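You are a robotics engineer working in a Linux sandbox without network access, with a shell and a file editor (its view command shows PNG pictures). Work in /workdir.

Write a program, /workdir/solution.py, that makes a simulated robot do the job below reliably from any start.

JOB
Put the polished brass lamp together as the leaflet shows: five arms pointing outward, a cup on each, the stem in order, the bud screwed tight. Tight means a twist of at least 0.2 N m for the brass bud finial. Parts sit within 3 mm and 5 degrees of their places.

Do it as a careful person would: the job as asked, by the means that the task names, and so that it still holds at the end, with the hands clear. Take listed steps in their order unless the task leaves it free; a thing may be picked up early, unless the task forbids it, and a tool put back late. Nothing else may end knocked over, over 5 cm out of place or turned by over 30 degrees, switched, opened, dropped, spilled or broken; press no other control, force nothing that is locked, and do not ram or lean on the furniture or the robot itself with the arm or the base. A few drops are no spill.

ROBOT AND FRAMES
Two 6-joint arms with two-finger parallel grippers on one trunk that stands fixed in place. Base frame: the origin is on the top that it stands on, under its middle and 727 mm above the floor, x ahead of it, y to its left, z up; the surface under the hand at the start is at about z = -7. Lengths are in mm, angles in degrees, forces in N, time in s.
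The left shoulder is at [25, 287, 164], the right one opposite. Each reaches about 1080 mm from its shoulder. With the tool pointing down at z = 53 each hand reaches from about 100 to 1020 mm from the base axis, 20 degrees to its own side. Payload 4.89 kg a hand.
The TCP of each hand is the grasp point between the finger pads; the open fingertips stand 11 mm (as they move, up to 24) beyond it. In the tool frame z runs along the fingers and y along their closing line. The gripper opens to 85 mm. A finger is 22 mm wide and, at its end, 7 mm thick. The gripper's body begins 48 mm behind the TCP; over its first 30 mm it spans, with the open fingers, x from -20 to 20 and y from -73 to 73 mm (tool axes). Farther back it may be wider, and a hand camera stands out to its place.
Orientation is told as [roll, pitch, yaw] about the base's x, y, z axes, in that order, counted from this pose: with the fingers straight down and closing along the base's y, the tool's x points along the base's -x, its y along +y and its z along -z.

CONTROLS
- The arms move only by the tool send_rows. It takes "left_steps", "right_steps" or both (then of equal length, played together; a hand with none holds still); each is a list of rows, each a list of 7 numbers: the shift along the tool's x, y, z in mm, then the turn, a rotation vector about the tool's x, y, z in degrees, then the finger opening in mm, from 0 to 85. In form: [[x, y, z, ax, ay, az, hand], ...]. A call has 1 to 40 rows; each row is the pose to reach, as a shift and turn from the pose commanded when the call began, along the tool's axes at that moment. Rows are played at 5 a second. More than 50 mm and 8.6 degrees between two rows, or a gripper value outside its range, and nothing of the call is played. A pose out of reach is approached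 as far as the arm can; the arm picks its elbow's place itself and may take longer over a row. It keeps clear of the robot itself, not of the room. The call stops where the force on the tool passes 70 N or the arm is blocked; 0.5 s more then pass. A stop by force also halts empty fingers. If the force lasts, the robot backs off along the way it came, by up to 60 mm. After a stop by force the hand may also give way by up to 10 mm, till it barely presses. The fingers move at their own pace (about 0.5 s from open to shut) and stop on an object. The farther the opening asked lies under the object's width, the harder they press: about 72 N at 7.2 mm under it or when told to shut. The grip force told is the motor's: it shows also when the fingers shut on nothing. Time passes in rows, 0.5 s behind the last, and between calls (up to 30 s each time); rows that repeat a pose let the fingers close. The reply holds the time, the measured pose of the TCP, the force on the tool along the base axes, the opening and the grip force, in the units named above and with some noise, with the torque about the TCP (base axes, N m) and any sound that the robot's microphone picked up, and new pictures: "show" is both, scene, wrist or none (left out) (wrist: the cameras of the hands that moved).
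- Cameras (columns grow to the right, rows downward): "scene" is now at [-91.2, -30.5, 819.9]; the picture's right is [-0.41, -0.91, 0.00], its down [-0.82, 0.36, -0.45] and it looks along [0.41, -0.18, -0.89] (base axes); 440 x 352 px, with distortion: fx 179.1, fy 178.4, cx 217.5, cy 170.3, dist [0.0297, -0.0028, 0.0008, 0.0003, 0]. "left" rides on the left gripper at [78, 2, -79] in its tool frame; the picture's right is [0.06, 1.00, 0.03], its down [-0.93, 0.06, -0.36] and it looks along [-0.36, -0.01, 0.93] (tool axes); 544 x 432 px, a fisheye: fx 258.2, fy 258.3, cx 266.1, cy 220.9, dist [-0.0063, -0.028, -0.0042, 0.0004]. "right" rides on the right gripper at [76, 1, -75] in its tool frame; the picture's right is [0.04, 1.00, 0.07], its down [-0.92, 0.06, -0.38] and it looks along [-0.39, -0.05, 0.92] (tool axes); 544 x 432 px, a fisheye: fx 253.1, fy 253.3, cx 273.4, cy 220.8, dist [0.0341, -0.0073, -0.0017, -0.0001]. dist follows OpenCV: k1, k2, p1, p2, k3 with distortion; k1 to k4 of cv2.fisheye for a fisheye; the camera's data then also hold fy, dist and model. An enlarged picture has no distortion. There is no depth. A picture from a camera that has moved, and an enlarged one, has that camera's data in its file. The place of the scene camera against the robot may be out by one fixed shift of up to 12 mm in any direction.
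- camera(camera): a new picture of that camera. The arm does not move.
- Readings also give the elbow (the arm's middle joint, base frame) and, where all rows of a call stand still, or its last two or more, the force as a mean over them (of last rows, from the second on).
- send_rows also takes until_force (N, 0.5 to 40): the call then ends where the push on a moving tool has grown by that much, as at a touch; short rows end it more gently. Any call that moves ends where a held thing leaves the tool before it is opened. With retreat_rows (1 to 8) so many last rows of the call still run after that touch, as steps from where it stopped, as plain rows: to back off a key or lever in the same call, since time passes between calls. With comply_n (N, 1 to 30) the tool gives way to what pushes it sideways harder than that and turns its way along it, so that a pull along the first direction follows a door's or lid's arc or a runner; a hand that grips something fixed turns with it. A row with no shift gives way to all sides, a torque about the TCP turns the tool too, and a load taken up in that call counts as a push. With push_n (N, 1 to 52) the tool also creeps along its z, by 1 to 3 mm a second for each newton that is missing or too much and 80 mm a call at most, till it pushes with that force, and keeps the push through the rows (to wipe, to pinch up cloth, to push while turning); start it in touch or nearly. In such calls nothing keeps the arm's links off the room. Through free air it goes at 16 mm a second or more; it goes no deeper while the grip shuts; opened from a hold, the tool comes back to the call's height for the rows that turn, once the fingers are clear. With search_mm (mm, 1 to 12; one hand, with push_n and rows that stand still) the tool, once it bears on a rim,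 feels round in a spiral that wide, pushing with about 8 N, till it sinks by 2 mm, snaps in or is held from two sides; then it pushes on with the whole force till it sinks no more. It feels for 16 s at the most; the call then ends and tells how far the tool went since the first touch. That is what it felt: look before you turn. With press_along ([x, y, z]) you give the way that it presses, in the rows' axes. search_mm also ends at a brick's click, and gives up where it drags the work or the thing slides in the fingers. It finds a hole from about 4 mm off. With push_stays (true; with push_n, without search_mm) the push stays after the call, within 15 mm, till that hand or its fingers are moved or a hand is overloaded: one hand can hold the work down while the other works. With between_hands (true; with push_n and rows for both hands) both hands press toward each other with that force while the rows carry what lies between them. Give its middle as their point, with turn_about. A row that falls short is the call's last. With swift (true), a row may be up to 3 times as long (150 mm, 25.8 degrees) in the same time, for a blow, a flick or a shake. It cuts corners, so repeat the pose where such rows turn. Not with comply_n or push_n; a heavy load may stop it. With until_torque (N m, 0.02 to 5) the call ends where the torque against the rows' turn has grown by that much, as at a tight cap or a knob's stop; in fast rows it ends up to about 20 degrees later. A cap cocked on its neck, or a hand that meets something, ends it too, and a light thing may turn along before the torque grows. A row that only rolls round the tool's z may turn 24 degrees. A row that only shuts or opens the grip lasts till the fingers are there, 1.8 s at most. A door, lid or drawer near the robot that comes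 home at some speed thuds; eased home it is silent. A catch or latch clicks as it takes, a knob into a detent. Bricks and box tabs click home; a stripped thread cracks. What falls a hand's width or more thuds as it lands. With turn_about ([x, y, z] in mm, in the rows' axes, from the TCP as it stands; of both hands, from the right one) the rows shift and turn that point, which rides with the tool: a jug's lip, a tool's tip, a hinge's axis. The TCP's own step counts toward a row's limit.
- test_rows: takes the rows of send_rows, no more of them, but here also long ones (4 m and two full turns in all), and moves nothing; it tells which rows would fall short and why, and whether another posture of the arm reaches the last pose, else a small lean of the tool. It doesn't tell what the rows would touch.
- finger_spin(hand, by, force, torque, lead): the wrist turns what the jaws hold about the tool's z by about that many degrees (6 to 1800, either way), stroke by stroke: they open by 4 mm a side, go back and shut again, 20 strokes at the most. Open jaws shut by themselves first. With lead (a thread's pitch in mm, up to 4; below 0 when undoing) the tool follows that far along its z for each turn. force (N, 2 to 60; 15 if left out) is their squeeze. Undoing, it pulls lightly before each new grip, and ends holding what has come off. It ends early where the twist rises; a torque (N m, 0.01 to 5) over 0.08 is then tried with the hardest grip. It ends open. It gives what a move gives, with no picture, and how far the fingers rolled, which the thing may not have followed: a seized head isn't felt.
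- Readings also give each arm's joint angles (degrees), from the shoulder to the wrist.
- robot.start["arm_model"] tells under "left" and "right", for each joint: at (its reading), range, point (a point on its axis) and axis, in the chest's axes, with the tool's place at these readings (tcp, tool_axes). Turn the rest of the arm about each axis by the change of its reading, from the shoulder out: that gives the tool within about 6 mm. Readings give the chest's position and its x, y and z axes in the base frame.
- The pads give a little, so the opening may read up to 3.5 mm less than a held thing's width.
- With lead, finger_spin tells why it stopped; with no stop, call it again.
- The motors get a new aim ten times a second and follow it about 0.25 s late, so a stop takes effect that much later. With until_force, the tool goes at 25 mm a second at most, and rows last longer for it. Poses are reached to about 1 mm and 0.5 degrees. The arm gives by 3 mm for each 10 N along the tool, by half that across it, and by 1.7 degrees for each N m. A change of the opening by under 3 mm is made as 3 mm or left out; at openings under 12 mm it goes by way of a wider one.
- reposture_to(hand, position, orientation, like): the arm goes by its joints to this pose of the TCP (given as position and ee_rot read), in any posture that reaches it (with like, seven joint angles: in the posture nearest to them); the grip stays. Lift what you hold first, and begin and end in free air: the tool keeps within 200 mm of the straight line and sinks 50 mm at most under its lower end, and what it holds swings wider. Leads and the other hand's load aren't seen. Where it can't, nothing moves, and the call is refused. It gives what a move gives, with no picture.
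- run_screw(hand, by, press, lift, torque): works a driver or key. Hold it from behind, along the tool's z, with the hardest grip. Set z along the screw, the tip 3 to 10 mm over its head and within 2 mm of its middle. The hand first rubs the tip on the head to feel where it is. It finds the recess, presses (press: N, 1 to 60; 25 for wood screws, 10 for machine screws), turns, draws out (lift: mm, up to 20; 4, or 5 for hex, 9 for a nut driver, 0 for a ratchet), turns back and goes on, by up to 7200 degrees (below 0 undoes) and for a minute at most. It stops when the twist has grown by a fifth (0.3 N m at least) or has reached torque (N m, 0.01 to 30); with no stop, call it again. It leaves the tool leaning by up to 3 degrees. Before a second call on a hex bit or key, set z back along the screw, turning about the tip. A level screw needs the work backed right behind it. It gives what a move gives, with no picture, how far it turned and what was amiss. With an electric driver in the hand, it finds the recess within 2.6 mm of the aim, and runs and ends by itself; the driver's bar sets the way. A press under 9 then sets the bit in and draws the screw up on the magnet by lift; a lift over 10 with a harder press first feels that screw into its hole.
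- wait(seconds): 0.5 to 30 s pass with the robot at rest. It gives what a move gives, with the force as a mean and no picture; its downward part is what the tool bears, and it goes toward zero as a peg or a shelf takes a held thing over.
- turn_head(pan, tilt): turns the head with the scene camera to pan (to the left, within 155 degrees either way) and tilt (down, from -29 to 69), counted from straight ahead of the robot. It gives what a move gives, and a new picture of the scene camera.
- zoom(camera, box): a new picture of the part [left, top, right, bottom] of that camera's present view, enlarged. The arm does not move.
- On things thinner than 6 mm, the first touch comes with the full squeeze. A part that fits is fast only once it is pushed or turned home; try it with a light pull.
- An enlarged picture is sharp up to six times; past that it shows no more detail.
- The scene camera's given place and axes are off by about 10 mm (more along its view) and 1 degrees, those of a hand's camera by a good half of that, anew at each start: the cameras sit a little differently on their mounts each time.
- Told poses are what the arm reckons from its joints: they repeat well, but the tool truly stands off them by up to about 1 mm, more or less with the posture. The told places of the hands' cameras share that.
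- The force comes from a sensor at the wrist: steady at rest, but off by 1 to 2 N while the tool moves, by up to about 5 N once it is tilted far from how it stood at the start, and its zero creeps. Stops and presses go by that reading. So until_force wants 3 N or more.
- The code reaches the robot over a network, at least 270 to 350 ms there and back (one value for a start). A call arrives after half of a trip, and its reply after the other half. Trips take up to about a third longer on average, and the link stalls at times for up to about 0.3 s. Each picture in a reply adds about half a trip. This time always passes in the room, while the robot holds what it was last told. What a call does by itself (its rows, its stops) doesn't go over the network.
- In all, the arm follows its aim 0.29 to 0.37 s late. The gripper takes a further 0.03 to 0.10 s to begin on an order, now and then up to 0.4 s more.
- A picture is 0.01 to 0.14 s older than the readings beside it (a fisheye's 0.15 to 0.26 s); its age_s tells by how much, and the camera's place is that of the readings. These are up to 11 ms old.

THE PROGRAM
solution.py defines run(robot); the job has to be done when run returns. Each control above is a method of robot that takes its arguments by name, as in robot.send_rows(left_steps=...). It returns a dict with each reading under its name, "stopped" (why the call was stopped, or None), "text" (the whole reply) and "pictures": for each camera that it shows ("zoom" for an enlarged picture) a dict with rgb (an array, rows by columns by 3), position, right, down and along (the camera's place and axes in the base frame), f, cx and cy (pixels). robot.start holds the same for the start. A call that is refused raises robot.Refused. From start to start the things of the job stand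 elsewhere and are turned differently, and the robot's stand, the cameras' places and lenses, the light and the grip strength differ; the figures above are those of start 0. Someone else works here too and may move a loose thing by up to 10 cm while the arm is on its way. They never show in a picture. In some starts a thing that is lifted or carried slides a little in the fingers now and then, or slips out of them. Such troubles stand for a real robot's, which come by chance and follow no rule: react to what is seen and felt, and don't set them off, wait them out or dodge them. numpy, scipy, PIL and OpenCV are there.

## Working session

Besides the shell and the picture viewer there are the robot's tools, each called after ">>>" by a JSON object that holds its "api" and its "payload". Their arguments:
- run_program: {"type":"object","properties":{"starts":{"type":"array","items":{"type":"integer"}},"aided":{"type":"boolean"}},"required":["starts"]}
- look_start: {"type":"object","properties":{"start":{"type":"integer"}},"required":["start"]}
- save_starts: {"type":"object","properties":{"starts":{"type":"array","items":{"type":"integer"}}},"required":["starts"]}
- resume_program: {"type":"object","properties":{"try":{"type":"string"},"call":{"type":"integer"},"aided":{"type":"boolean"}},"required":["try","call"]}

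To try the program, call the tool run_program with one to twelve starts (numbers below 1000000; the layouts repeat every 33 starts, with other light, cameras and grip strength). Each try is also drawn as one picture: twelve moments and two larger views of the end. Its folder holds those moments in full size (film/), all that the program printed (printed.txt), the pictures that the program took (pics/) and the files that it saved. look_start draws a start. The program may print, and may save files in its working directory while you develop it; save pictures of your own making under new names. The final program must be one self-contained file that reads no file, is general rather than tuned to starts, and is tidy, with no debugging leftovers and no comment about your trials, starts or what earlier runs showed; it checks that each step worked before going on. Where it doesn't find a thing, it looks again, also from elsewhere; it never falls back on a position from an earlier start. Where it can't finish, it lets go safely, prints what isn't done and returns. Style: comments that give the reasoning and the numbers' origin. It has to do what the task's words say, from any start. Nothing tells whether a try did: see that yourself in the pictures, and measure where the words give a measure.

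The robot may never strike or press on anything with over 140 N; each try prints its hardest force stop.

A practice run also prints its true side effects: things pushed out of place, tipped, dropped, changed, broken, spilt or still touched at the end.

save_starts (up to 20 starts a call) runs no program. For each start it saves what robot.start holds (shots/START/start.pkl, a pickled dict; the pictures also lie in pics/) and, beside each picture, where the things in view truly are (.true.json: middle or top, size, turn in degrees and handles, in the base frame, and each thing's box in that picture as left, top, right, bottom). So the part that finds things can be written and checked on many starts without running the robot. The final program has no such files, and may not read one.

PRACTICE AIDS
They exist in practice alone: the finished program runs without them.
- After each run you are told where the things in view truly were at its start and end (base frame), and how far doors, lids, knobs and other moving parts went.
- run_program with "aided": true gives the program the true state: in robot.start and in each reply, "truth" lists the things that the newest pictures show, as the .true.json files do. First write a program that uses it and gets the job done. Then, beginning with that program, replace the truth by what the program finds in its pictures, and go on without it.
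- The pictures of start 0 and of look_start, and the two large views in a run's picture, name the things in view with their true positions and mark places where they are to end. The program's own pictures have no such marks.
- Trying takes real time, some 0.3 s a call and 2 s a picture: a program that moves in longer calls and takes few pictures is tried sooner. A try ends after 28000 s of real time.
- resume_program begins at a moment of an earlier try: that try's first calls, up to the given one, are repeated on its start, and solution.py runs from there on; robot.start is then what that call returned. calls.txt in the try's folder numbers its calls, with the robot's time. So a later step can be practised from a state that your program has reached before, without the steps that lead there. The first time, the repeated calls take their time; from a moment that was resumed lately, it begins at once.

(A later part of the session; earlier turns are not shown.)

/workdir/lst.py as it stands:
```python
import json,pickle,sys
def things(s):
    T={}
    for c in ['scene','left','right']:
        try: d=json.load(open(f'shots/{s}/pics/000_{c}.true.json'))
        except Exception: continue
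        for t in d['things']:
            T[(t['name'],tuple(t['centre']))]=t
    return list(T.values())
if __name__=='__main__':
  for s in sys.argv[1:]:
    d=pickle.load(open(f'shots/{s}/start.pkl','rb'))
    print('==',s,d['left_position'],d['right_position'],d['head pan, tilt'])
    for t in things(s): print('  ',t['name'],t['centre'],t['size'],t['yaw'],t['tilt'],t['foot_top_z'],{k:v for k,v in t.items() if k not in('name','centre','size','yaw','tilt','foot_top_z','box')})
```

```bash
cd /workdir && cat src/60_work.py
```

```text
# ----------------------------------------------------------------------------
# Handling the parts.
# ----------------------------------------------------------------------------


class Grip(collections.namedtuple("Grip", "point width inset slack", defaults=[3])):
    """Where a part is held: a `point` where it is `width` (give or take `slack`) wide, `inset` from the fingertips."""

    @property
    def opening(self):
        return min(self.width + 11, 85)


GRIPS = {BRANCH: Grip((4.4, 0, 14.5), 12, 8.5), BELL: Grip((0, 0, 8.5), 40, 5.5), BALL: Grip((0, 0, 14), 38, 8),
         COLUMN: Grip((0, 0, 48), 30, 8.5), BOWL: Grip((0, 0, 26), 20, 9), COLLAR: Grip((0, 0, 10), 32, 7),
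         BUD: Grip((0, 0, 35), 30, 8), CUP: Grip((0, 0, 22), 40, 8.5), FOOT: Grip((0, 0, 235), 8, 18)}
BY_THE_PLATE = Grip(PIN - 2.1 * UP, 17.6, 5.5)   # a fallen branch lies on the face that it is otherwise held by
UPTURNED_CUP = Grip((0, 0, 16.5), 40, 5.5)       # its rim is on the ground

# A pitch leans the hand off the part's axis, with the camera high if positive. These are
# the ones that keep the palm off the rod and the fingers off the parts below, the best first.
TO_FIT = {BRANCH: (-24, -30, -17, -40, 42, 50, -50), BELL: (-38, -44, 58), BALL: (-38, -44, 58),
          COLUMN: (0, -20, 20, -40, 45, -50), BOWL: (0, -15, 15), COLLAR: (0, -15, 15, -30, 30), BUD: (0,),
          CUP: (0, -15, 15, -30, 30, -45, 45)}
TO_STAND = (0, -15, 15, -30, 30, -45, 45, -55, 55, 65, 75)              # for standing a part on the bench
TO_LAY = (90, -90, 70, -70, 110, -110, 50, -50, 135, -135, 125, -125)   # for laying it on its side

REACH_TIME = 7.5   # s from the last look at a part until the fingers are shut on it

# Where to try next if a part stands flat on a rim. Chamfers catch from about 1 mm off.
PECKS = [radius * rot((first + turn) * UP) @ EX for radius, first in ((1, 0), (2, 30), (3.3, 0))
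         for turn in (0, 180, 60, 240, 120, 300)]

Plan = collections.namedtuple("Plan", "cost hand part pitch take")


def grasps(grip, T, pitch, turns=np.arange(0, 360, 15)):
    """Tool poses that hold a part with this pitch, from the given sides."""
    axes = T[:3, :3] @ rot(np.outer(turns, UP)) @ rot(pitch * EY) @ DOWN
    # Leaning pads take the part near their lower corner, which keeps that corner off the ground.
    across = np.clip(-2 * axes[:, 2, 0], -1, 1) * (11 - grip.inset)
    return pose(apply(T, grip.point), axes) @ pose(-np.outer(across, EX) - (fingertip(grip.width) - grip.inset) * UP)


def way_to_take(hand, part, pitch, berth, opening=None):
    """The best Way to pick a part up with this pitch, or None. With no pitch, it is pinched anyhow round its middle."""
    shape, grip, ends = part.shape, GRIPS[part.shape], [part.T]
    if shape in TWO_ENDED:
        ends.append(nudge(part.T, np.r_[0, 0, 0, 180 * EX], shape.centre))
    elif shape is CUP and angle(part.axis, UP) > 150:
        grip = UPTURNED_CUP
    elif shape is BRANCH and not part.pegged:
        grip = BY_THE_PLATE
    if pitch is None:
        grip = Grip(shape.centre, 2 * shape.radius, 6, 2 * shape.radius - 12)
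        pairs = [(tool, part.T) for lean in (0, -20, 20, -40, 40)
                 for tool in grasps(grip, pose(part.centre - shape.centre), lean)]
    elif part.pegged:
        pairs = [(tool, part.T) for tool in grasps(grip, part.T, pitch, [180 * (pitch < 0)])]
    else:   # the sides are counted from the highest one
        pairs = [(tool, T) for T in ends for tool in grasps(grip, T, pitch, heading(T[2]) + np.arange(0, 360, 15))]
    loads = [Thing(shape, inv(tool) @ T, grip=grip) for tool, T in pairs]
    return hand.way_to(np.array(pairs)[:, 0], opening or grip.opening, loads, 40, berth, part)


def way_to_put(hand, load, goal, rise):
    """The best Way to bring a load to a pose, turned anyhow about its axis unless it is a branch, or None."""
    turns = [0] if load.shape is BRANCH else np.arange(0, 360, 10)
    poses = goal @ pose(axes=rot(np.outer(turns, UP))) @ inv(load.T)
    return hand.way_to(poses, load.grip.opening - 2, [load] * len(poses), rise, 0.3)


def plan_move(rig, parts, goal, rise, pitches, berth):
    """The best Plan for a hand to pick up one of the parts so that it can bring it to the goal, or None."""
    plans = []
    for rank, pitch in enumerate(pitches):
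        for hand in rig.workers:
            takes = [(take, part) for part in parts if (take := way_to_take(hand, part, pitch, berth))]
            if takes:
                take, part = min(takes, key=lambda pair: pair[0].cost)
                with rig.without(part):
                    if put := way_to_put(hand, take.load, goal, rise):
                        plans.append(Plan(take.cost + put.cost + 10 * rank, hand, part, pitch, take))
        if any(plan.cost < 250 + 100 * rank for plan in plans):   # good enough
            break
    return min(plans, key=lambda plan: plan.cost, default=None)


def look_again(hand, part):
    """Measures a loose part anew, from elsewhere if need be. Gives how far it has moved; forgets it if it is gone."""
    rig, shape, before = hand.rig, part.shape, part.centre
    for attempt in range(3):
        if attempt:
            eyes = around(before, [240], [50, 65])
            hand = rig.face(before, eyes, rig.random.uniform(0, 150, len(eyes)), [part])
            if not hand:
                break
        view = hand.look(before, shape.radius + 25, [part])
        raised = not on_ground(rig.bench, part)
        if raised:
            T, support = refit(shape, part.T, view, disc(6, 0.8), (2, 2, 0.03, 2, 2, 2))
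        else:
            T, support = fit_lying(rig.bench, shape, part.T, [view], lean=5 * (1 < angle(part.axis, UP) < 179))
        note("again", view, best=(shape.name, T), moved=apply(T, shape.centre) - part.centre, share=share(support), in_view=view.part_in_view(shape, T))
        if share(support) > (0.45 if shape is BRANCH else 0.62):
            part.T = T
            return part.centre - before
        if not raised and (near := recognise(rig, hand.look(before, shape.radius + 55, [part]), before, 45, [shape], [part])):
            part.T = near.T
            return part.centre - before
        if view.part_in_view(shape, part.T) > 0.7 and attempt:
            break
    rig.lose(part)
    raise Trouble(f"the {shape.name} is no longer where it was seen")


def close_on(hand, part, tool, load):
    """Feels its way down to a tool pose and shuts the fingers on the part, which is the `load` in that frame."""
    name, opening = part.shape.name, hand.opening
    if hand.feel(hand.straight(tool, 5), 7) > 4.5:   # short by less, the pads still get a hold
        raise Trouble(f"the fingers met something over the {name}")
    load = Thing(part.shape, inv(hand.T) @ tool @ load.T, grip=load.grip)
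    gap = hand.grip(0)
    note("gripped", None, gap=gap, F=hand.read("ft_force"), off=(inv(tool) @ hand.T)[:3, 3])
    if abs(gap - load.grip.width) > load.grip.slack:
        hand.grip(opening)
        raise Trouble(f"the fingers shut to {gap:.0f} mm, which is not the {name}'s width")
    hand.rig.things.remove(part)
    hand.held = load


def pick(plan):
    """Picks a part up and lifts it clear."""
    _, hand, part, pitch, take = plan
    note("pick", None, side=hand.side, part=part.shape.name, T=take.T, out=take.out, cost=plan.cost, pitch=pitch)
    rig, grasp, hand.opening = hand.rig, inv(part.T) @ take.T, take.opening
    hand.go(take.q, take.load)
    moved, tool = look_again(hand, part), part.T @ grasp
    if norm(moved) > 4 or angle(tool[:3, :3].T, take.T[:3, :3].T).max() > 6:
        # A round part on its side may creep on for minutes. It is then met farther on, with the jaws wide.
        since = rig.reading["time"]
        speed = 1 / (rig.call("wait", seconds=2)["time"] - since) * look_again(hand, part) * (1, 1, 0)
        note("speed", None, v=speed)
        rolling = norm(speed) > 0.6
        part.T = pose(rolling * REACH_TIME * speed) @ part.T
        take = rolling and way_to_take(hand, part, pitch, 1, 85) or way_to_take(hand, part, pitch, 1)
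        if not take:
            raise Trouble(f"the {part.shape.name} lies otherwise than was thought")
        tool, hand.opening = take.T, take.opening
    hand.go(take.q, take.load)   # the look may have taken it away
    hand.way_out = pose(take.out) @ tool
    hand.move(hand.way_out)
    try:
        close_on(hand, part, tool, take.load)
    except Trouble:
        if on_ground(rig.bench, part):   # it has been moved, or was taken for another part
            rig.lose(part)
        raise
    hand.withdraw()


def side_on(branch):
    """Places to see a branch from the side, and what each one costs for being off square."""
    eyes = around(branch.centre, [300, 420, 540], [15, 32],
                  heading(branch.T[:, 0]) + np.add.outer((90, -90), (-44, -22, 0, 22, 44)).ravel())
    return eyes, 400 * (1 - np.abs(unit(eyes - branch.centre) @ branch.T[:3, 1])) + 0.5 * norm(eyes - branch.centre)


def measure_held(hand):
    """Measures how the part sits in the fingers. Gives how far that is from what was thought, in mm."""
    rig, held, tool = hand.rig, hand.held, hand.T
    shape, axes, thought = held.shape, tool[:3, :3], Thing(held.shape, tool @ held.T)
    centre, pinch = thought.centre, apply(thought.T, held.grip.point)
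    # The pads leave it free only to slide along them and to swing about the closing line.
    swung = pose(pinch, rot(np.outer(np.arange(-90, 91, 3), axes[:, 1]))) @ pose(-pinch) @ thought.T

    def search(view, slides, doubt):
        guesses = [thought.T] + [T for _, T in sweep(view.shrunk(centre, 1.2), shape, swung, slides)[:3]]
        fits = [fit(shape, T, [view], FINE[1:], doubt, axes) for T in guesses]
        best = max(fits, key=lambda f: share(f[1]))
        return best if share(best[1]) > max(share(fits[0][1]) + 0.08, 0.4) else fits[0]   # a change has to be plain

    view, slides = hand.look(centre, shape.radius + 15, [held]), disc(20, 1) @ axes.T[[0, 2, 1]]
    if held.grip is not GRIPS[BRANCH]:
        T, support = search(view, slides, (1, 0.5, 1, 1, 3, 1))
    elif hand.other in rig.workers and rig.face(centre, *side_on(thought), hands=[hand.other], beside=True):
        # The hand's own camera sees a branch end on, so the other one measures it. The two
        # arms' reckonings differ by up to 1.5 mm: only what goes beyond that is a slide.
        side_view = hand.other.look(centre, shape.radius + 25, [held])
        T, support = search(side_view, slides, (2, 0.5, 2, 0.5, 3, 0.5))
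        slid = apply(T, held.grip.point) - pinch
        note("side", side_view, best=(shape.name, T), moved=slid, turn=rotvec(T[:3, :3] @ thought.T[:3, :3].T) @ axes, share=share(support), n=len(support))
        T = pose(-min(norm(slid), 1.5) * unit(slid)) @ T if share(support) > 0.4 else thought.T
        T, support = fit(shape, T, [view], FINE[3:], (0.2, 0.5, 0.2, 0.5, 0.2, 0.5), axes)
    else:   # end on, only a slide straight down can be told from a swing
        swung = swung[26:35]
        T, support = search(view, np.outer(np.arange(-12, 3), UP), (0.4, 0.5, 0.4, 0.5, 1, 0.5))
    note("held", view, best=(shape.name, T), moved=(apply(T, shape.centre) - centre) @ axes, turn=rotvec(T[:3, :3] @ thought.T[:3, :3].T) @ axes, share=share(support), gap=hand.read("finger_gap"))
    before, held.T = apply(held.T, shape.skin), inv(tool) @ T
    return norm(apply(held.T, shape.skin) - before).max()


def bring(hand, goal, rise):
    """Carries the held part to over a goal, and measures it there. Gives the Way down."""
    for _ in range(3):
        put = way_to_put(hand, hand.held, goal, rise)
        if not put:
            raise NoWay(f"the {hand.held.shape.name} cannot be put there as it is held")
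        hand.go(put.q)
        if measure_held(hand) < 2.5:
            hand.way_out = hand.aim
            return put
    raise Trouble(f"the {hand.held.shape.name} keeps sliding in the fingers")


def tool_for(hand, goal):
    """The tool pose, near the present one, that has the held part at the goal."""
    now = hand.aim @ hand.held.T
    if hand.held.shape is not BRANCH:
        goal = pose(goal[:3, 3], axes_along(goal[:3, 2], now[:3, 0]))
    return goal @ inv(hand.held.T)


def lower_onto(hand, seat, entry, rests=True):
    """Lowers the held part to its seat; its guide (socket, rod or pin) begins `entry` mm higher.

    Where it meets the rim, it is lifted and tried a little aside: sliding it about on the rim
    would drag the lamp, which moves at about 5 N. If it `rests` on the seat, that has to be felt.
    """
    home, up, pecks = tool_for(hand, seat), seat[:3, 2], itertools.cycle(PECKS @ seat[:3, :3].T)
    name, end, offset, entered = hand.held.shape.name, -3.5 * rests, np.zeros(3), None

    def over(height):
        return pose(offset + height * up) @ home

    height = entry + 4
    hand.move(over(height), 20)
    free = hand.read("ft_force")
    for _ in range(len(PECKS) + 1):
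        if height > entry - 4:
            height = hand.feel(hand.straight(over(max(entry - 7, end)), 1.5), 6) + max(entry - 7, end)
        if height < entry - 4:   # on the guide, where a firmer push overcomes any binding
            entered = offset if entered is None else entered
            height = hand.feel(hand.straight(over(end), 4), 16) + end
        push = (hand.read("ft_force") - free) * (1, 1, 0)
        note("peck", None, height=height, entry=entry, offset=offset, F=hand.read("ft_force") - free, at=(hand.T - over(height))[:2, 3])
        if rests and height < end + 0.6:
            raise Trouble(f"the {name} missed its seat")
        if height < 2:
            return hand.move(over(height))   # takes the push off
        if norm(push) > 0.8:   # a chamfer or the guide's flank shows the way
            offset = offset + 0.6 * unit(push)
        else:   # flat on the rim, or on the narrow step where the rod's thread ends
            offset = next(pecks) if entered is None else entered + 0.8 * unit(next(pecks))
        hand.move(pose((height + 2.5 - (hand.aim - home)[:3, 3] @ up) * up) @ hand.aim)
        height += 2.5
        hand.move(over(height))
    raise Trouble(f"the {name} does not go down to its seat")


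def let_go(hand, put, T):
    """Opens the fingers and leaves the part, which is expected to come to rest at the pose T. Gives the part."""
    part, hand.held = Thing(put.load.shape, T), None
    hand.rig.things.append(part)
    hand.grip(put.opening)
    return part


def set_down(hand, goal):
    """Puts the held part on the bench, or a branch into the rack."""
    put = bring(hand, goal, 45)
    tool, slack = tool_for(hand, goal), hand.held.grip.slack
    hand.move(pose(put.out) @ tool)
    if Thing(hand.held.shape, goal).pegged:
        lower_onto(hand, goal, PEG)
    elif hand.feel(hand.straight(pose(-slack * UP) @ tool, 4), 5) > 2 * slack:
        raise Trouble(f"the {hand.held.shape.name} met something over the bench")
    let_go(hand, put, goal)
    hand.withdraw()


def free_spots(rig, shape, axes=None):
    """Poses with room all round for a part, upright or else lying like `axes`: the roomiest and handiest first."""
    if shape is BRANCH and axes is None:
        return [hole for hole in rig.holes.values() if is_empty(rig, hole)]
    plan = grid(np.arange(-110, 251, 20), np.arange(-760, 301, 20)).reshape(-1, 3)
    plan = plan[np.abs(box_distance(plan[:, :2], MAT.low[:2], MAT.high[:2])) >= 40]
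    spots = apply(rig.bench, plan)
    spots[:, 2] -= height_over_ground(rig.bench, spots)
    room = np.min([t.distance(spots + z * UP) - 50 * (t.shape is FOOT)   # the branches will stand out over it
                   for t in rig.room[1:] + rig.things + [TRUNK] for z in (15, 100)], 0)
    stretch = np.abs([norm(spots - hand.shoulder.T[:3, 3]) - 560 for hand in rig.workers])
    costs = 3 * np.maximum(110 - room, 0) + 0.3 * stretch.mean(0) + rig.whims(len(spots))
    costs[room < max(55, shape.radius + 15)] = np.inf
    ways, poses = [np.eye(3)] if axes is None else rot(np.outer(np.arange(0, 360, 60), UP)) @ axes, []
    for _ in range(8):
        if np.isfinite(costs).any():
            spot = spots[costs.argmin()]
            costs[norm(spots - spot) < 90] = np.inf
            poses += [pose(spot - np.r_[way[:2] @ shape.centre, (shape.skin @ way[2]).min()], way) for way in ways]
    return poses


def shift(rig, part, berth, axes=None, wanted=lambda moved: True):
    """Moves a part to a free spot where it is `wanted`, upright or lying. Tells whether there was a way to."""
    pitches = [pitch for pitch in (TO_STAND if axes is None else TO_LAY)
               if any(way_to_take(hand, part, pitch, berth) for hand in rig.workers)]
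    with rig.without(part):
        spots = free_spots(rig, part.shape, axes) if pitches else []
    for spot in spots:
        plan = plan_move(rig, [part], spot, 45, pitches, berth)
        with rig.without(part):
            good = plan and wanted(Thing(part.shape, spot))
        if good:
            pick(plan)
            set_down(plan.hand, spot)
            return True
    return False


def lay_elsewhere(rig, part, berth):
    """Lays a part that isn't upright on its side on a free spot, from where it can be stood up."""
    tilt = angle(part.axis, UP)
    if tilt < 30 or tilt > 150 and part.shape in TWO_ENDED:
        return False
    return shift(rig, part, berth, part.T[:3, :3] if tilt < 130 else rot(90 * EX),
                 lambda moved: any(way_to_take(hand, moved, pitch, BERTH) for hand in rig.workers for pitch in (45, -45)))


def put_aside(hand):
    """Frees a hand: sets what it holds down upright, or else as it hangs."""
    for axes in (None, (hand.T @ hand.held.T)[:3, :3]):
        for spot in free_spots(hand.rig, hand.held.shape, axes):
            if way_to_put(hand, hand.held, spot, 45):
                return set_down(hand, spot)
    raise NoWay(f"there is no place to put the {hand.held.shape.name} down")


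def lift_out(rig, part):
    """Gets a small part out of a corner where no proper grip reaches it. Tells whether there was a way to."""
    for hand in rig.workers if part.shape.radius < 37 else []:
        if take := way_to_take(hand, part, None, 1):
            pick(Plan(take.cost, hand, part, None, take))
            put_aside(hand)
            return True
    return False


def move_away(rig, part, wanted=lambda moved: True):
    """Moves a part to a free spot, in the best way that there is. Tells whether there is one."""
    return any(shift(rig, part, berth, None, wanted) or lay_elsewhere(rig, part, berth)
               for berth in (3, 1)) or lift_out(rig, part)


def fetch(lamp, shape, goal, rise):
    """Gets a part of this shape into a hand, held so that it can go to the goal. Gives that hand.

    A part that cannot be taken so where it lies is first moved to a free spot;
    if it cannot be taken at all, its neighbours are.
    """
    rig = lamp.rig

    def direct(*parts, berth=3):
        return plan_move(rig, parts, goal, rise, TO_FIT[shape], berth)

    for berth in (3, 3, 3, 1, 1, 1):
        # Those nearest to the lamp come first, as it grows over them.
        parts = sorted(lamp.loose(shape), key=lambda part: norm((part.T - lamp.foot.T)[:2, 3]))
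        if not parts:
            raise Trouble(f"no loose {shape.name} can be found")
        for some in [[part] for part in parts] if shape is BRANCH else [parts]:
            if plan := direct(*some, berth=berth):
                pick(plan)
                return plan.hand
        if not any(move_away(rig, part, direct) for part in parts):
            neighbours = sorted(lamp.loose(*STEM, BUD, CUP), key=lambda t: t.distance(parts[0].centre))
            any(move_away(rig, t) for t in neighbours if t not in parts and t.distance(parts[0].centre) < 90)
    if not parts[0].pegged:   # it may have been seen wrongly, or have rolled on
        rig.lose(parts[0])
    raise Trouble(f"the {shape.name} cannot be got at")
```

```bash
cd /workdir && cat src/70_lamp.py; cat dev/aid.py dev/e9.py dev/e11.py
```

```text
# ----------------------------------------------------------------------------
# The lamp.
# ----------------------------------------------------------------------------

SAG = 1.5        # degrees that a branch droops, by the play of its peg
THREAD = 6.8     # mm that the bud stands over its seat before it is turned
LEAD = 1.25      # mm a turn: an M8 thread
TIGHT = 0.35     # N m: well over the 0.2 asked for, yet hardly enough to turn the lamp on the mat
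# mm over its seat at which a part is let go. The bell and the column slide the rest, since the
# fingers would meet the branches with the one, and the palm would meet the rod with the other.
SLIDE = {BELL: 22, COLUMN: 7}
ELBOW_ROOM = 370   # mm from a shoulder's axis to the rod: the shoulder sweeps 230, the cups stand out 125


class Lamp:
    """The foot and the parts that are on it, by the number of their step."""

    STEPS = 5 * [BRANCH] + [*STEM, BUD] + 5 * [CUP]   # in the leaflet's order
    FIRST_CUP = STEPS.index(CUP)

    def __init__(self, rig, foot):
        self.rig, self.foot, self.parts = rig, foot, {}
        # Sockets that face the rack are filled last, as their branches would hang over those still in it.
        self.turns = sorted(range(0, 360, 72), key=lambda turn: foot.T[:3, :3] @ rot(turn * UP)[:, 0] @ rig.bench[:3, 1])

    def loose(self, *shapes):
        return [t for t in self.rig.things if t.shape in shapes and t not in self.parts.values()]

    def seat(self, step):
        """The pose of a step's part when it is home, and how far above that its guide begins."""
        shape = self.STEPS[step]
        if shape is BRANCH:
            return self.foot.T @ pose(axes=rot(self.turns[step] * UP)) @ pose((SOCKET_RING, 0, HUB_TOP)), PEG
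        if shape is CUP:
            below = step - self.FIRST_CUP
            return (self.parts[below].T if below in self.parts else self.seat(below)[0]) @ pose(PIN), PIN_LENGTH
        height = HUB_TOP + sum(below.height for below in self.STEPS[5:step])
        return self.foot.T @ pose(height * UP), ROD_TOP - height

    def move_to(self, T):
        """Notes that the foot, with all that is on it, stands at a pose."""
        change = T @ inv(self.foot.T)
        for thing in [self.foot, *self.parts.values()]:
            thing.T = change @ thing.T

    def find_again(self):
        """Finds the whole lamp anew, in case it was moved or turned."""
        rig, foot, own = self.rig, self.foot, [self.foot, *self.parts.values()]
        marks = [(SOCKETS, np.eye(4))] + [(t.shape, inv(foot.T) @ t.T) for t in own if t.shape in (BRANCH, CUP)]

        def support(turn):   # of turns that look alike, the least is the likeliest
            return (1 - abs(turn) / 1000) * sum(
                edge_equations(view, shape, T @ pose(axes=rot(turn * UP)) @ at, 1.5)[3].sum() for shape, at in marks)

        for _ in range(4):
            hub = apply(foot.T, 80 * UP)
            eyes = around(hub, [330, 400], [40, 50])
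            if hand := rig.face(hub, eyes, rig.random.uniform(0, 150, len(eyes)), own):
                T, _ = fit_foot(hand.look(hub, 190, own), [foot.T], 115, (10, 10, 0.03, 0, 0, 0))
                view = hand.look(apply(T, 80 * UP), 130 if self.parts else 80, own)
                T = T @ pose(axes=rot(max(range(-180, 180, 2), key=support) * UP))
                view.blockers += [Thing(t.shape, T @ inv(foot.T) @ t.T) for t in own[1:]]
                T, seen = fit(FOOT, T, [view], FINE, (2, 2, 0.03, 0, 0, 1))
                note("refound", view, best=("foot", T), moved=(T - foot.T)[:3, 3], share=share(seen))
                if share(seen) > 0.55:
                    return self.move_to(T)
        raise Trouble("the lamp cannot be found again")

    def hemmed_in(self, things):
        """The loose parts that no hand could pick up if these things stood in place of the bare foot."""
        rig, near = self.rig, [t for t in self.loose(*STEM, BUD, CUP) if norm((t.T - things[0].T)[:2, 3]) < 260]
        with rig.without(self.foot, things):
            return [part for part in near
                    if not any(way_to_take(hand, part, pitch, 1) for pitch in TO_STAND for hand in rig.workers)]

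    def clear_round(self):
        """Moves away the loose parts that could not be picked up once the lamp stands over them."""
        whole = [self.foot] + [Thing(shape, self.seat(step)[0], 4) for step, shape in enumerate(self.STEPS)]
        for part in self.hemmed_in(whole):
            move_away(self.rig, part)

    def give_room(self):
        """Moves the bare foot along the mat if it stands so near a shoulder that the arm cannot work round it."""
        rig, foot, here = self.rig, self.foot, self.foot.T[:3, 3]

        def elbow_room(places):
            return np.min([norm((places - hand.shoulder.T[:3, 3])[..., :2]) for hand in rig.hands], 0)

        if elbow_room(here) > ELBOW_ROOM - 60:   # it then bars only a narrow part of that arm's swing
            return
        spots = apply(rig.bench, grid(np.arange(-80, 81, 10), np.arange(-570, -179, 10)).reshape(-1, 3))
        others = np.vstack([apply(t.T, t.shape.skin) for t in rig.things if t is not foot]) * (1, 1, 0) + here * UP
        spots = [spot for spot in spots[elbow_room(spots) > ELBOW_ROOM] if segment_distance(others, here, spot).min() > 80]
        spots = sorted(spots, key=lambda spot: norm(spot - here) + 3 * max(150 - norm(others - spot).min(), 0))[:40]
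        spots.sort(key=lambda spot: len(self.hemmed_in([Thing(FOOT, pose(spot), 8)])))
        if not any(self.carry_foot(hand, spot) for spot in spots for hand in rig.workers):
            print("The foot stands close to a shoulder and cannot be moved.")

    def carry_foot(self, hand, spot):
        """Carries the foot by its rod, just clear of the mat, where a slip does no harm. Tells whether it could."""
        foot, poses = self.foot, np.vstack([grasps(GRIPS[FOOT], self.foot.T, pitch) for pitch in (0, -20, 20)])
        take = hand.way_to(poses, 40, [None] * len(poses), 40, 3)
        if not take:
            return False
        lifted, there = pose(12 * UP) @ take.T, pose(spot - foot.T[:3, 3])
        path = [take.T, *hand.straight(there @ lifted, 10, lifted), pose(take.out) @ there @ take.T]
        q = joints_for(hand.side, np.array(path))
        if np.isnan(q).any() or hand.clearance(q, hand.obstacles(foot), 85)[0].min() < BERTH:
            return False
        hand.opening = take.opening
        hand.go([q[-1], q[0], take.q[-1]])
        self.measure(hand, 0)
        hand.way_out = hand.aim
        close_on(hand, foot, take.T, Thing(FOOT, inv(take.T) @ foot.T, grip=GRIPS[FOOT]))
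        try:
            hand.move(lifted, 3)
            note("lifted", None, F=hand.read("ft_force"), z=(hand.T - take.T)[2, 3])
            hand.move(there @ lifted, 6)
            hand.move(there @ take.T, 2)
        finally:
            foot.T, hand.held = pose((hand.T - take.T)[:3, 3] * (1, 1, 0)) @ foot.T, None
            self.rig.things.append(foot)
            hand.way_out = pose(take.out) @ hand.aim
            hand.grip(85)
        hand.withdraw()
        self.find_again()
        return True

    def measure(self, hand, step):
        """Measures the place for a step's part from where the hand is."""
        foot = self.foot
        if self.STEPS[step] is CUP:
            branch = self.parts[step - self.FIRST_CUP]
            view = hand.look(apply(branch.T, PIN - 15 * EX), 40, [branch])
            T, support = refit(BRANCH, branch.T, view, disc(9, 0.8), (1.5, 1.5, 0.2, 1, 1, 2))
            note("pin", view, best=("arm", T), moved=apply(T, PIN) - apply(branch.T, PIN), share=share(support), n=len(support))
            if share(support) > 0.5:
                branch.T = T
                return
        else:
            view = hand.look(apply(foot.T, 80 * UP), 80, [foot])
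            T, support = refit(FOOT, foot.T, view, disc(6, 0.8), (2, 2, 0.1, 0, 0, 2 * (step < 5)))
            note("lamp", view, best=("foot", T), moved=(T - foot.T)[:3, 3], share=share(support), n=len(support))
            if share(support) > 0.55:
                return self.move_to(T)
        if len(support) > 30:   # else it is merely hidden from here
            self.find_again()
            raise Trouble("the lamp did not stand as was thought")

    def screw(self, hand):
        """Turns the held bud down until the wrist feels it tight. If that fails, takes it off again."""
        top, sunk, bud = hand.T[:3, 3], 0, hand.held
        hand.held, hand.opening = None, bud.grip.opening

        def spin(way, **options):   # a call ends after about a minute, so each asks for no more than 2.5 turns
            reply = self.rig.call("finger_spin", hand=hand.side, by=way * 900, force=15, lead=way * LEAD, **options)
            note("spin", None, sunk=top[2] - hand.T[2, 3], off=hand.T[:2, 3] - top[:2], rolled=reply["fingers rolled"], gap=hand.read("finger_gap"))
            hand.aim = hand.T
            return reply["stopped"] or "", sunk + way * LEAD * abs(reply["fingers rolled"]) / 360

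        def take_place():   # the tool creeps up or down with each stroke, and must stay on the bud's widest ring
            hand.move(pose(top - (np.clip(sunk, 0, THREAD) + 3) * UP, axes_along(-UP, hand.aim[:3, 0])))

        def pressed_twist():   # if the whole lamp turns along, a push of 20 N holds it on the mat
            hand.grip(0)
            stopped = hand.send([hand.aim @ pose(axes=rot(max(turn, 0) * UP)) for turn in range(-16, 62, 2)],
                                push_n=20, until_torque=TIGHT)
            note("twist", None, stopped=stopped, M=hand.read("wrist_torque"), F=hand.read("ft_force"))
            hand.aim = hand.T
            hand.grip(bud.grip.opening)
            return "torque" in (stopped or "")

        try:
            for _ in range(4):
                stopped, sunk = spin(1, torque=TIGHT)
                take_place()
                if "rose to the torque" in stopped or stopped and sunk > THREAD:
                    break
            if sunk > THREAD - 2 and ("rose to the torque" in stopped or pressed_twist()):
                return
            for _ in range(5):
                stopped, sunk = spin(-1)
                if hand.read("finger_gap") < bud.grip.width + 2:   # it ends holding what has come off
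                    break
                take_place()
            hand.grip(0)
            raise Trouble("the bud did not screw home")
        finally:
            hand.held = bud

    def inspect(self, hand, step):
        """Checks that a step's part sits in its place. If not, it counts as loose again."""
        rig, part, seen_at = self.rig, self.parts[step], None
        shape, centre = part.shape, part.centre
        for attempt in range(3):
            if attempt or shape is BRANCH:
                eyes, costs = side_on(part) if shape is BRANCH else (around(centre, [260], [30, 45]), 0)
                hand = rig.face(centre, eyes, costs + rig.random.uniform(0, 200 * attempt, len(eyes)), [part]) or hand
            view = hand.look(centre, shape.radius + 20, [part])
            T, support = refit(shape, part.T, view, np.outer(np.arange(0, 18, 0.7), UP), (1, 1, 1, 2, 2, 2))
            note("placed", view, best=(shape.name, T), moved=(T - part.T)[:3, 3], share=share(support), n=len(support))
            if share(support) > 0.48:
                # Its guide leaves it no play sideways, so what counts is its height and its lean.
                if abs((T - part.T)[2, 3]) < 2.3 and norm((T - part.T)[:2, 3]) < 4 and angle(T[:3, 2], part.axis) < 4:
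                    return
                seen_at = T
        del self.parts[step]
        if seen_at is not None:
            part.T = seen_at
            raise Trouble(f"the {shape.name} sits badly")
        rig.lose(part)
        missing = missing_parts(rig)[shape]
        survey(rig, 6)
        if missing_parts(rig)[shape] < missing:
            raise Trouble(f"the {shape.name} fell off")
        print(f"The {shape.name} was felt going home but cannot be made out there.")
        rig.things.append(part)
        self.parts[step] = part

    def put_on(self, step):
        rig, shape, (seat, entry) = self.rig, self.STEPS[step], self.seat(step)
        hand = next((hand for hand in rig.hands if hand.held), rig.workers[0])
        if step not in self.parts:   # else trouble came only after it was let go
            short = THREAD if shape is BUD else SLIDE.get(shape, 0)
            goal, rise = seat @ pose(short * UP), entry - short + 28
            if not hand.held:
                hand = fetch(self, shape, goal, rise)
            put = bring(hand, goal, rise)
            self.measure(hand, step)
            seat = self.seat(step)[0]
            try:
                lower_onto(hand, seat @ pose(short * UP), entry - short, shape not in SLIDE)
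            except Trouble:
                if hand.held or shape is BUD:   # else it slipped out over its guide, and may well have slid home
                    raise
            if shape is BUD:
                self.screw(hand)
            self.parts[step] = let_go(hand, put, seat @ pose(axes=rot(SAG * (shape is BRANCH) * EY)))
            hand.withdraw()
        if shape is BUD:   # its turns and its twist have shown that it is home, but may have moved the lamp
            self.find_again()
        else:
            self.inspect(hand, step)

    def persist(self, job, shape=None):
        """Does a job, and after trouble tries it other ways. A part of this shape may stay in hand for a second try."""
        rig, kept = self.rig, None
        for attempt in range(14):
            rig.whim = 60 * min(attempt, 5)
            try:
                for hand in rig.hands:
                    hand.withdraw()
                    if hand.held and (hand.held.shape is not shape or hand.held is kept):
                        kept = None
                        put_aside(hand)
                    kept = hand.held or kept
                if rig.lost_at is not None or missing_parts(rig)[shape] and not self.loose(shape):
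                    rig.call("wait", seconds=3)   # for what has fallen to settle
                    survey(rig)
                return job()
            except Trouble as trouble:
                print(f"Trouble: {trouble}.")
        raise Trouble("it failed too often")

    def build(self):
        self.persist(partial(survey, self.rig, 24))
        self.persist(self.give_room)
        self.persist(self.clear_round)
        for step, shape in enumerate(self.STEPS):
            self.persist(partial(self.put_on, step), shape)

    def stand_back(self):
        """Puts down anything that is still in hand, and takes both hands well away from the lamp."""
        whole = Shape("lamp", [Tube(self.foot.T[:3, 3], apply(self.foot.T, 200 * UP), 125)])
        for hand in self.rig.hands:
            for _ in range(3):
                with contextlib.suppress(Trouble):
                    hand.withdraw()
                    if hand.held:
                        put_aside(hand)
                    hand.park(whole, 100)


def run(robot):
    rig, lamp = Rig(robot), None
    try:
        for attempt in range(4):
            try:
                lamp = lamp or Lamp(rig, get_bearings(rig, attempt > 1))
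            except Trouble as trouble:
                print(f"Trouble: {trouble}.")
        if not lamp:
            raise Trouble("the workplace cannot be made out")
        lamp.build()
        print("The lamp is together.")
    except Trouble as trouble:
        left = [shape.name for step, shape in enumerate(Lamp.STEPS) if not lamp or step not in lamp.parts]
        print(f"Giving up, as {trouble}. Not put on: {', '.join(left) or 'nothing, but the last check failed'}.")
    if lamp:
        lamp.stand_back()

# ---- development only
import pickle,time,traceback
np.set_printoptions(precision=2,suppress=True,linewidth=170)
import builtins
OUT=[]
def print(*a,**k):
    if not OUT: OUT.append(open('notes.txt','w'))
    builtins.print(*a,**k,file=OUT[0],flush=True)
LOG=[];RIG=[None]
KIND={'branch lamp foot':FOOT,'brass lamp arm':BRANCH,'small oil cup':CUP,'brass bell piece':BELL,'brass ball piece':BALL,'brass column':COLUMN,'large oil bowl':BOWL,'brass collar':COLLAR,'brass bud finial':BUD}
def from_truth(rig,truth):
    if isinstance(truth,dict): truth=truth['things']
    C=np.array([a['centre'] for a in truth if 'arm' in a['name']]);d=C[-1]-C[0]
    z0=[t for t in truth if 'foot' in t['name']][0]['foot_top_z'][0]
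    rig.set_bench(pose([*C.mean(0)[:2],z0],rot(heading(d)*UP)))
    for t in truth:
        s=KIND.get(t['name'])
        if s is None: continue
        R=rot((t['yaw']-18*(s is FOOT))*UP)
        if s is BRANCH: R=rig.bench[:3,:3]@rot(90*UP)@rot(t['tilt']*EY)
        rig.things.append(Thing(s,pose(t['centre'],R)@pose(-s.centre),0 if t['tilt']<6 else 15))
def brief(v):
    if isinstance(v,tuple): return ' '.join(map(brief,v))
    if isinstance(v,np.ndarray) and v.shape==(4,4): return '[%.1f %.1f %.1f t%.1f h%.1f]'%(*v[:3,3],angle(v[:3,2],UP),heading(v[:,0]))
    if isinstance(v,np.ndarray): return '['+' '.join('%.2f'%x for x in v.ravel())+']'
    if isinstance(v,(float,np.floating)): return '%.3g'%v
    return str(v)
def note(tag,view=None,**k):
    rig=RIG[0];e=dict(tag=tag,**k)
    if view is not None:
        e.update(pic={**view.picture,'rgb':cv2.imencode('.png',view.rgb)[1]},mount=inv(view.told)@view.T,bench=rig.bench,
          things=[(t.shape.name,t.T) for t in rig.things],reading={a:b for a,b in rig.reading.items() if a not in('pictures','text','arm_model')},truth=TRUTH[0],
          held={h.side:h.held and (h.held.shape.name,h.held.T) for h in rig.hands})
    LOG.append(e);print(len(LOG)-1,'%.0fs'%rig.reading['time'],tag,' '.join(f'{a}={brief(b)}' for a,b in k.items()))
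TRUTH=[None];_call=Rig.call;_init=Rig.__init__
def call(self,control,**a):
    r=_call(self,control,**a)
    if r.get('pictures'): TRUTH[0]=r.get('truth')
    if r.get('stopped') and 'as much as was asked' not in r['stopped']: print('   STOP',control,r['stopped'][:150])
    for l in r.get('text','').split('\n'):
        if 'sound' in l or 'heard' in l or 'leant' in l: print('   ',l)
    return r
def init(self,robot): RIG[0]=self;_init(self,robot)
Rig.call=call;Rig.__init__=init
def save(): pickle.dump(LOG,open('log.pkl','wb'))
def say(h,tag=''):
    r=h.rig.reading
    print(tag,'t',r['time'],h.T[:3,3],h.read('ee_rot'),'F',h.read('ft_force'),'M',h.read('wrist_torque'),'gap',h.read('finger_gap'),h.read('finger_force'),'|',r['stopped'],[l for l in r['text'].split('\n') if not l.startswith(('left_','right_','chest','head','time','stopped'))])
_run=run
def run(robot):
    t0=time.time()
    try: _run(robot)
    except Exception: print(traceback.format_exc())
    print('real',time.time()-t0,'cpu',time.process_time())
    save()
def run(robot):
    st=dict(robot.start);st['pictures']={h:robot.camera(camera=h)['pictures'][h] for h in HANDS}
    class R:
        start=st;Refused=robot.Refused
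        def __getattr__(s,n): return getattr(robot,n)
    rig=Rig(R());h,r=rig.hands
    rig.set_bench(pose((298.8,141.8,0.9),rot(3.75*UP)));rig.headroom=HEADROOM
    foot=Thing(FOOT,pose((222.7,-45.4,0.5)));rig.things=[foot,Thing(Shape('l',[Block((-125,-125,0),(125,125,130))]),foot.T)]
    h.held=Thing(COLUMN,np.array([[-0.87151, -0.31051, -0.37954, 16.31997], [-0.33774, 0.94122, 0.00547, -0.69202], [0.35554, 0.13296, -0.92516, 59.56257], [0.0, 0.0, 0.0, 1.0]]),grip=GRIPS[COLUMN]);h.opening=0;r.opening=40
    rig.headroom=35
    for pan,y,z in [(-150,y,z) for y,z in [(0,60),(0,30),(0,0),(-45,0),(40,0),(0,-35),(0,-70),(0,-100),(138,-40),(138,-75),(80,-50),(190,-45)]]:
        r.travel(np.array([pan,0,95,95,90,0.]))
        try:
            F=link_frames('right',r.q)[1]
            def tools(d): return pose(apply(F,(-d,y,z)),axes_along(-F[:3,0]))@pose(axes=rot(np.outer(np.arange(0,360,10),UP)))@inv(h.held.T)
            qa,qb=joints_for('left',tools(135)),joints_for('left',tools(40))
            ok=np.flatnonzero(np.isfinite(qa+qb).all(1))
            if not len(ok): builtins.print('noik',y,z);continue
            c=np.minimum(h.leeway(qa[ok],h.obstacles()+[r.body()],30,h.held),np.min([h.clearance(qa[ok]+t*(qb-qa)[ok],h.obstacles()[:-1],30)[0] for t in (.25,.5,.75,1)],0))
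            i=ok[np.argmax(np.minimum(c,25)-0.01*strain(qa[ok])-0.002*norm((qa[ok]-h.q)*LEVERS))]
            if c.max()<8: builtins.print('skip',y,z,c.max());continue
            h.travel(qa[i]);top=h.aim
            short=h.feel(h.straight(tools(40)[i],3),3)
            builtins.print(y,z,'end at',into(F,(h.T@h.held.T)[:3,3]).round(1),[x for x in rig.reading['text'].split('\n') if 'leant' in x],h.read('ft_force'))
            h.move(top)
        except Trouble as t:
            builtins.print(y,z,t,into(F,(h.T@h.held.T)[:3,3]).round(1),rig.reading['stopped'])
            with contextlib.suppress(Trouble): h.move(top)
```

```bash
cd /workdir && cat dev/mm.sh; ls dev; cat dev/mock.py 2>/dev/null | head -220; nproc; free -g
```

```text
export OMP_NUM_THREADS=1 OPENBLAS_NUM_THREADS=1; cd /workdir; v=$1; shift
echo $@ | tr ' ' '\n' | xargs -P2 -I{} timeout 250 python3 dev/m3.py $v {} 2>&1 | cut -c1-700
aid.py
base0.py
e1.py
e10.py
e11.py
e2.py
e3.py
e4.py
e5.py
e6.py
e7.py
e8.py
e9.py
ed.py
lamp.py
logs.py
m1.py
m2.py
m3.py
mm.sh
mock.py
ortho.py
replay.py
show.sh
side.py
side2.py
stats.py
t1.py
t10.py
t11.py
t12.py
t13.py
t14.py
t15.py
t16.py
t17.py
t18.py
t19.py
t2.py
t20.py
t21.py
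t22.py
t23.py
t24.py
t25.py
t26.py
t27.py
t28.py
t29.py
t3.py
t30.py
t4.py
t5.py
t6.py
t7.py
t8.py
t9.py
util.py
wire.py
import sys,pickle,copy;sys.path.insert(0,'/workdir')
import numpy as np
import solution as S
from lst import things
from scipy.spatial.transform import Rotation
class Mock:
    class Refused(Exception): pass
    def __init__(s,n):
        s.start=pickle.load(open(f'/workdir/shots/{n}/start.pkl','rb'));s.start['truth']=things(n);s.r=dict(s.start)
    def T(s,h): return S.pose(s.r[h+'_position'],Rotation.from_euler('xyz',s.r[h+'_ee_rot'],degrees=True).as_matrix()@S.DOWN)
    def send_rows(s,**k):
        s.r=dict(s.r)
        for h in S.HANDS:
            rows=k.get(h+'_steps')
            if not rows: continue
            T0=s.T(h);P=T0;assert len(rows)<=40
            for r in rows:
                T=T0@S.pose(r[:3],S.rot(r[3:6]));D=S.inv(P)@T;P=T
                assert S.norm(D[:3,3])<=50 and S.norm(S.rotvec(D[:3,:3]))<=8.6,(D,)
            q=S.joints_for(h,T)
            if not np.isnan(q[0]): s.r[h+'_joint angles']=np.insert(q,2,0)
            s.r[h+'_position']=T[:3,3];s.r[h+'_ee_rot']=Rotation.from_matrix(T[:3,:3]@S.DOWN).as_euler('xyz',degrees=True);s.r[h+'_finger_gap']=rows[-1][6]
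            s.r['time']=round(s.r['time']+.2*len(rows)+.85,1)
        return s.r
    def zoom(s,camera,box): return {'pictures':{'zoom':s.start['pictures'][camera]}}
    def camera(s,camera): return {'pictures':{camera:s.start['pictures'][camera]}}
if __name__=='__main__':
    import os;os.chdir('/tmp') if 0 else None
    for n in sys.argv[1:]: S.run(Mock(int(n)))
2
               total        used        free      shared  buff/cache   available
Mem:               3           0           3           0           0           3
Swap:              0           0           0
```

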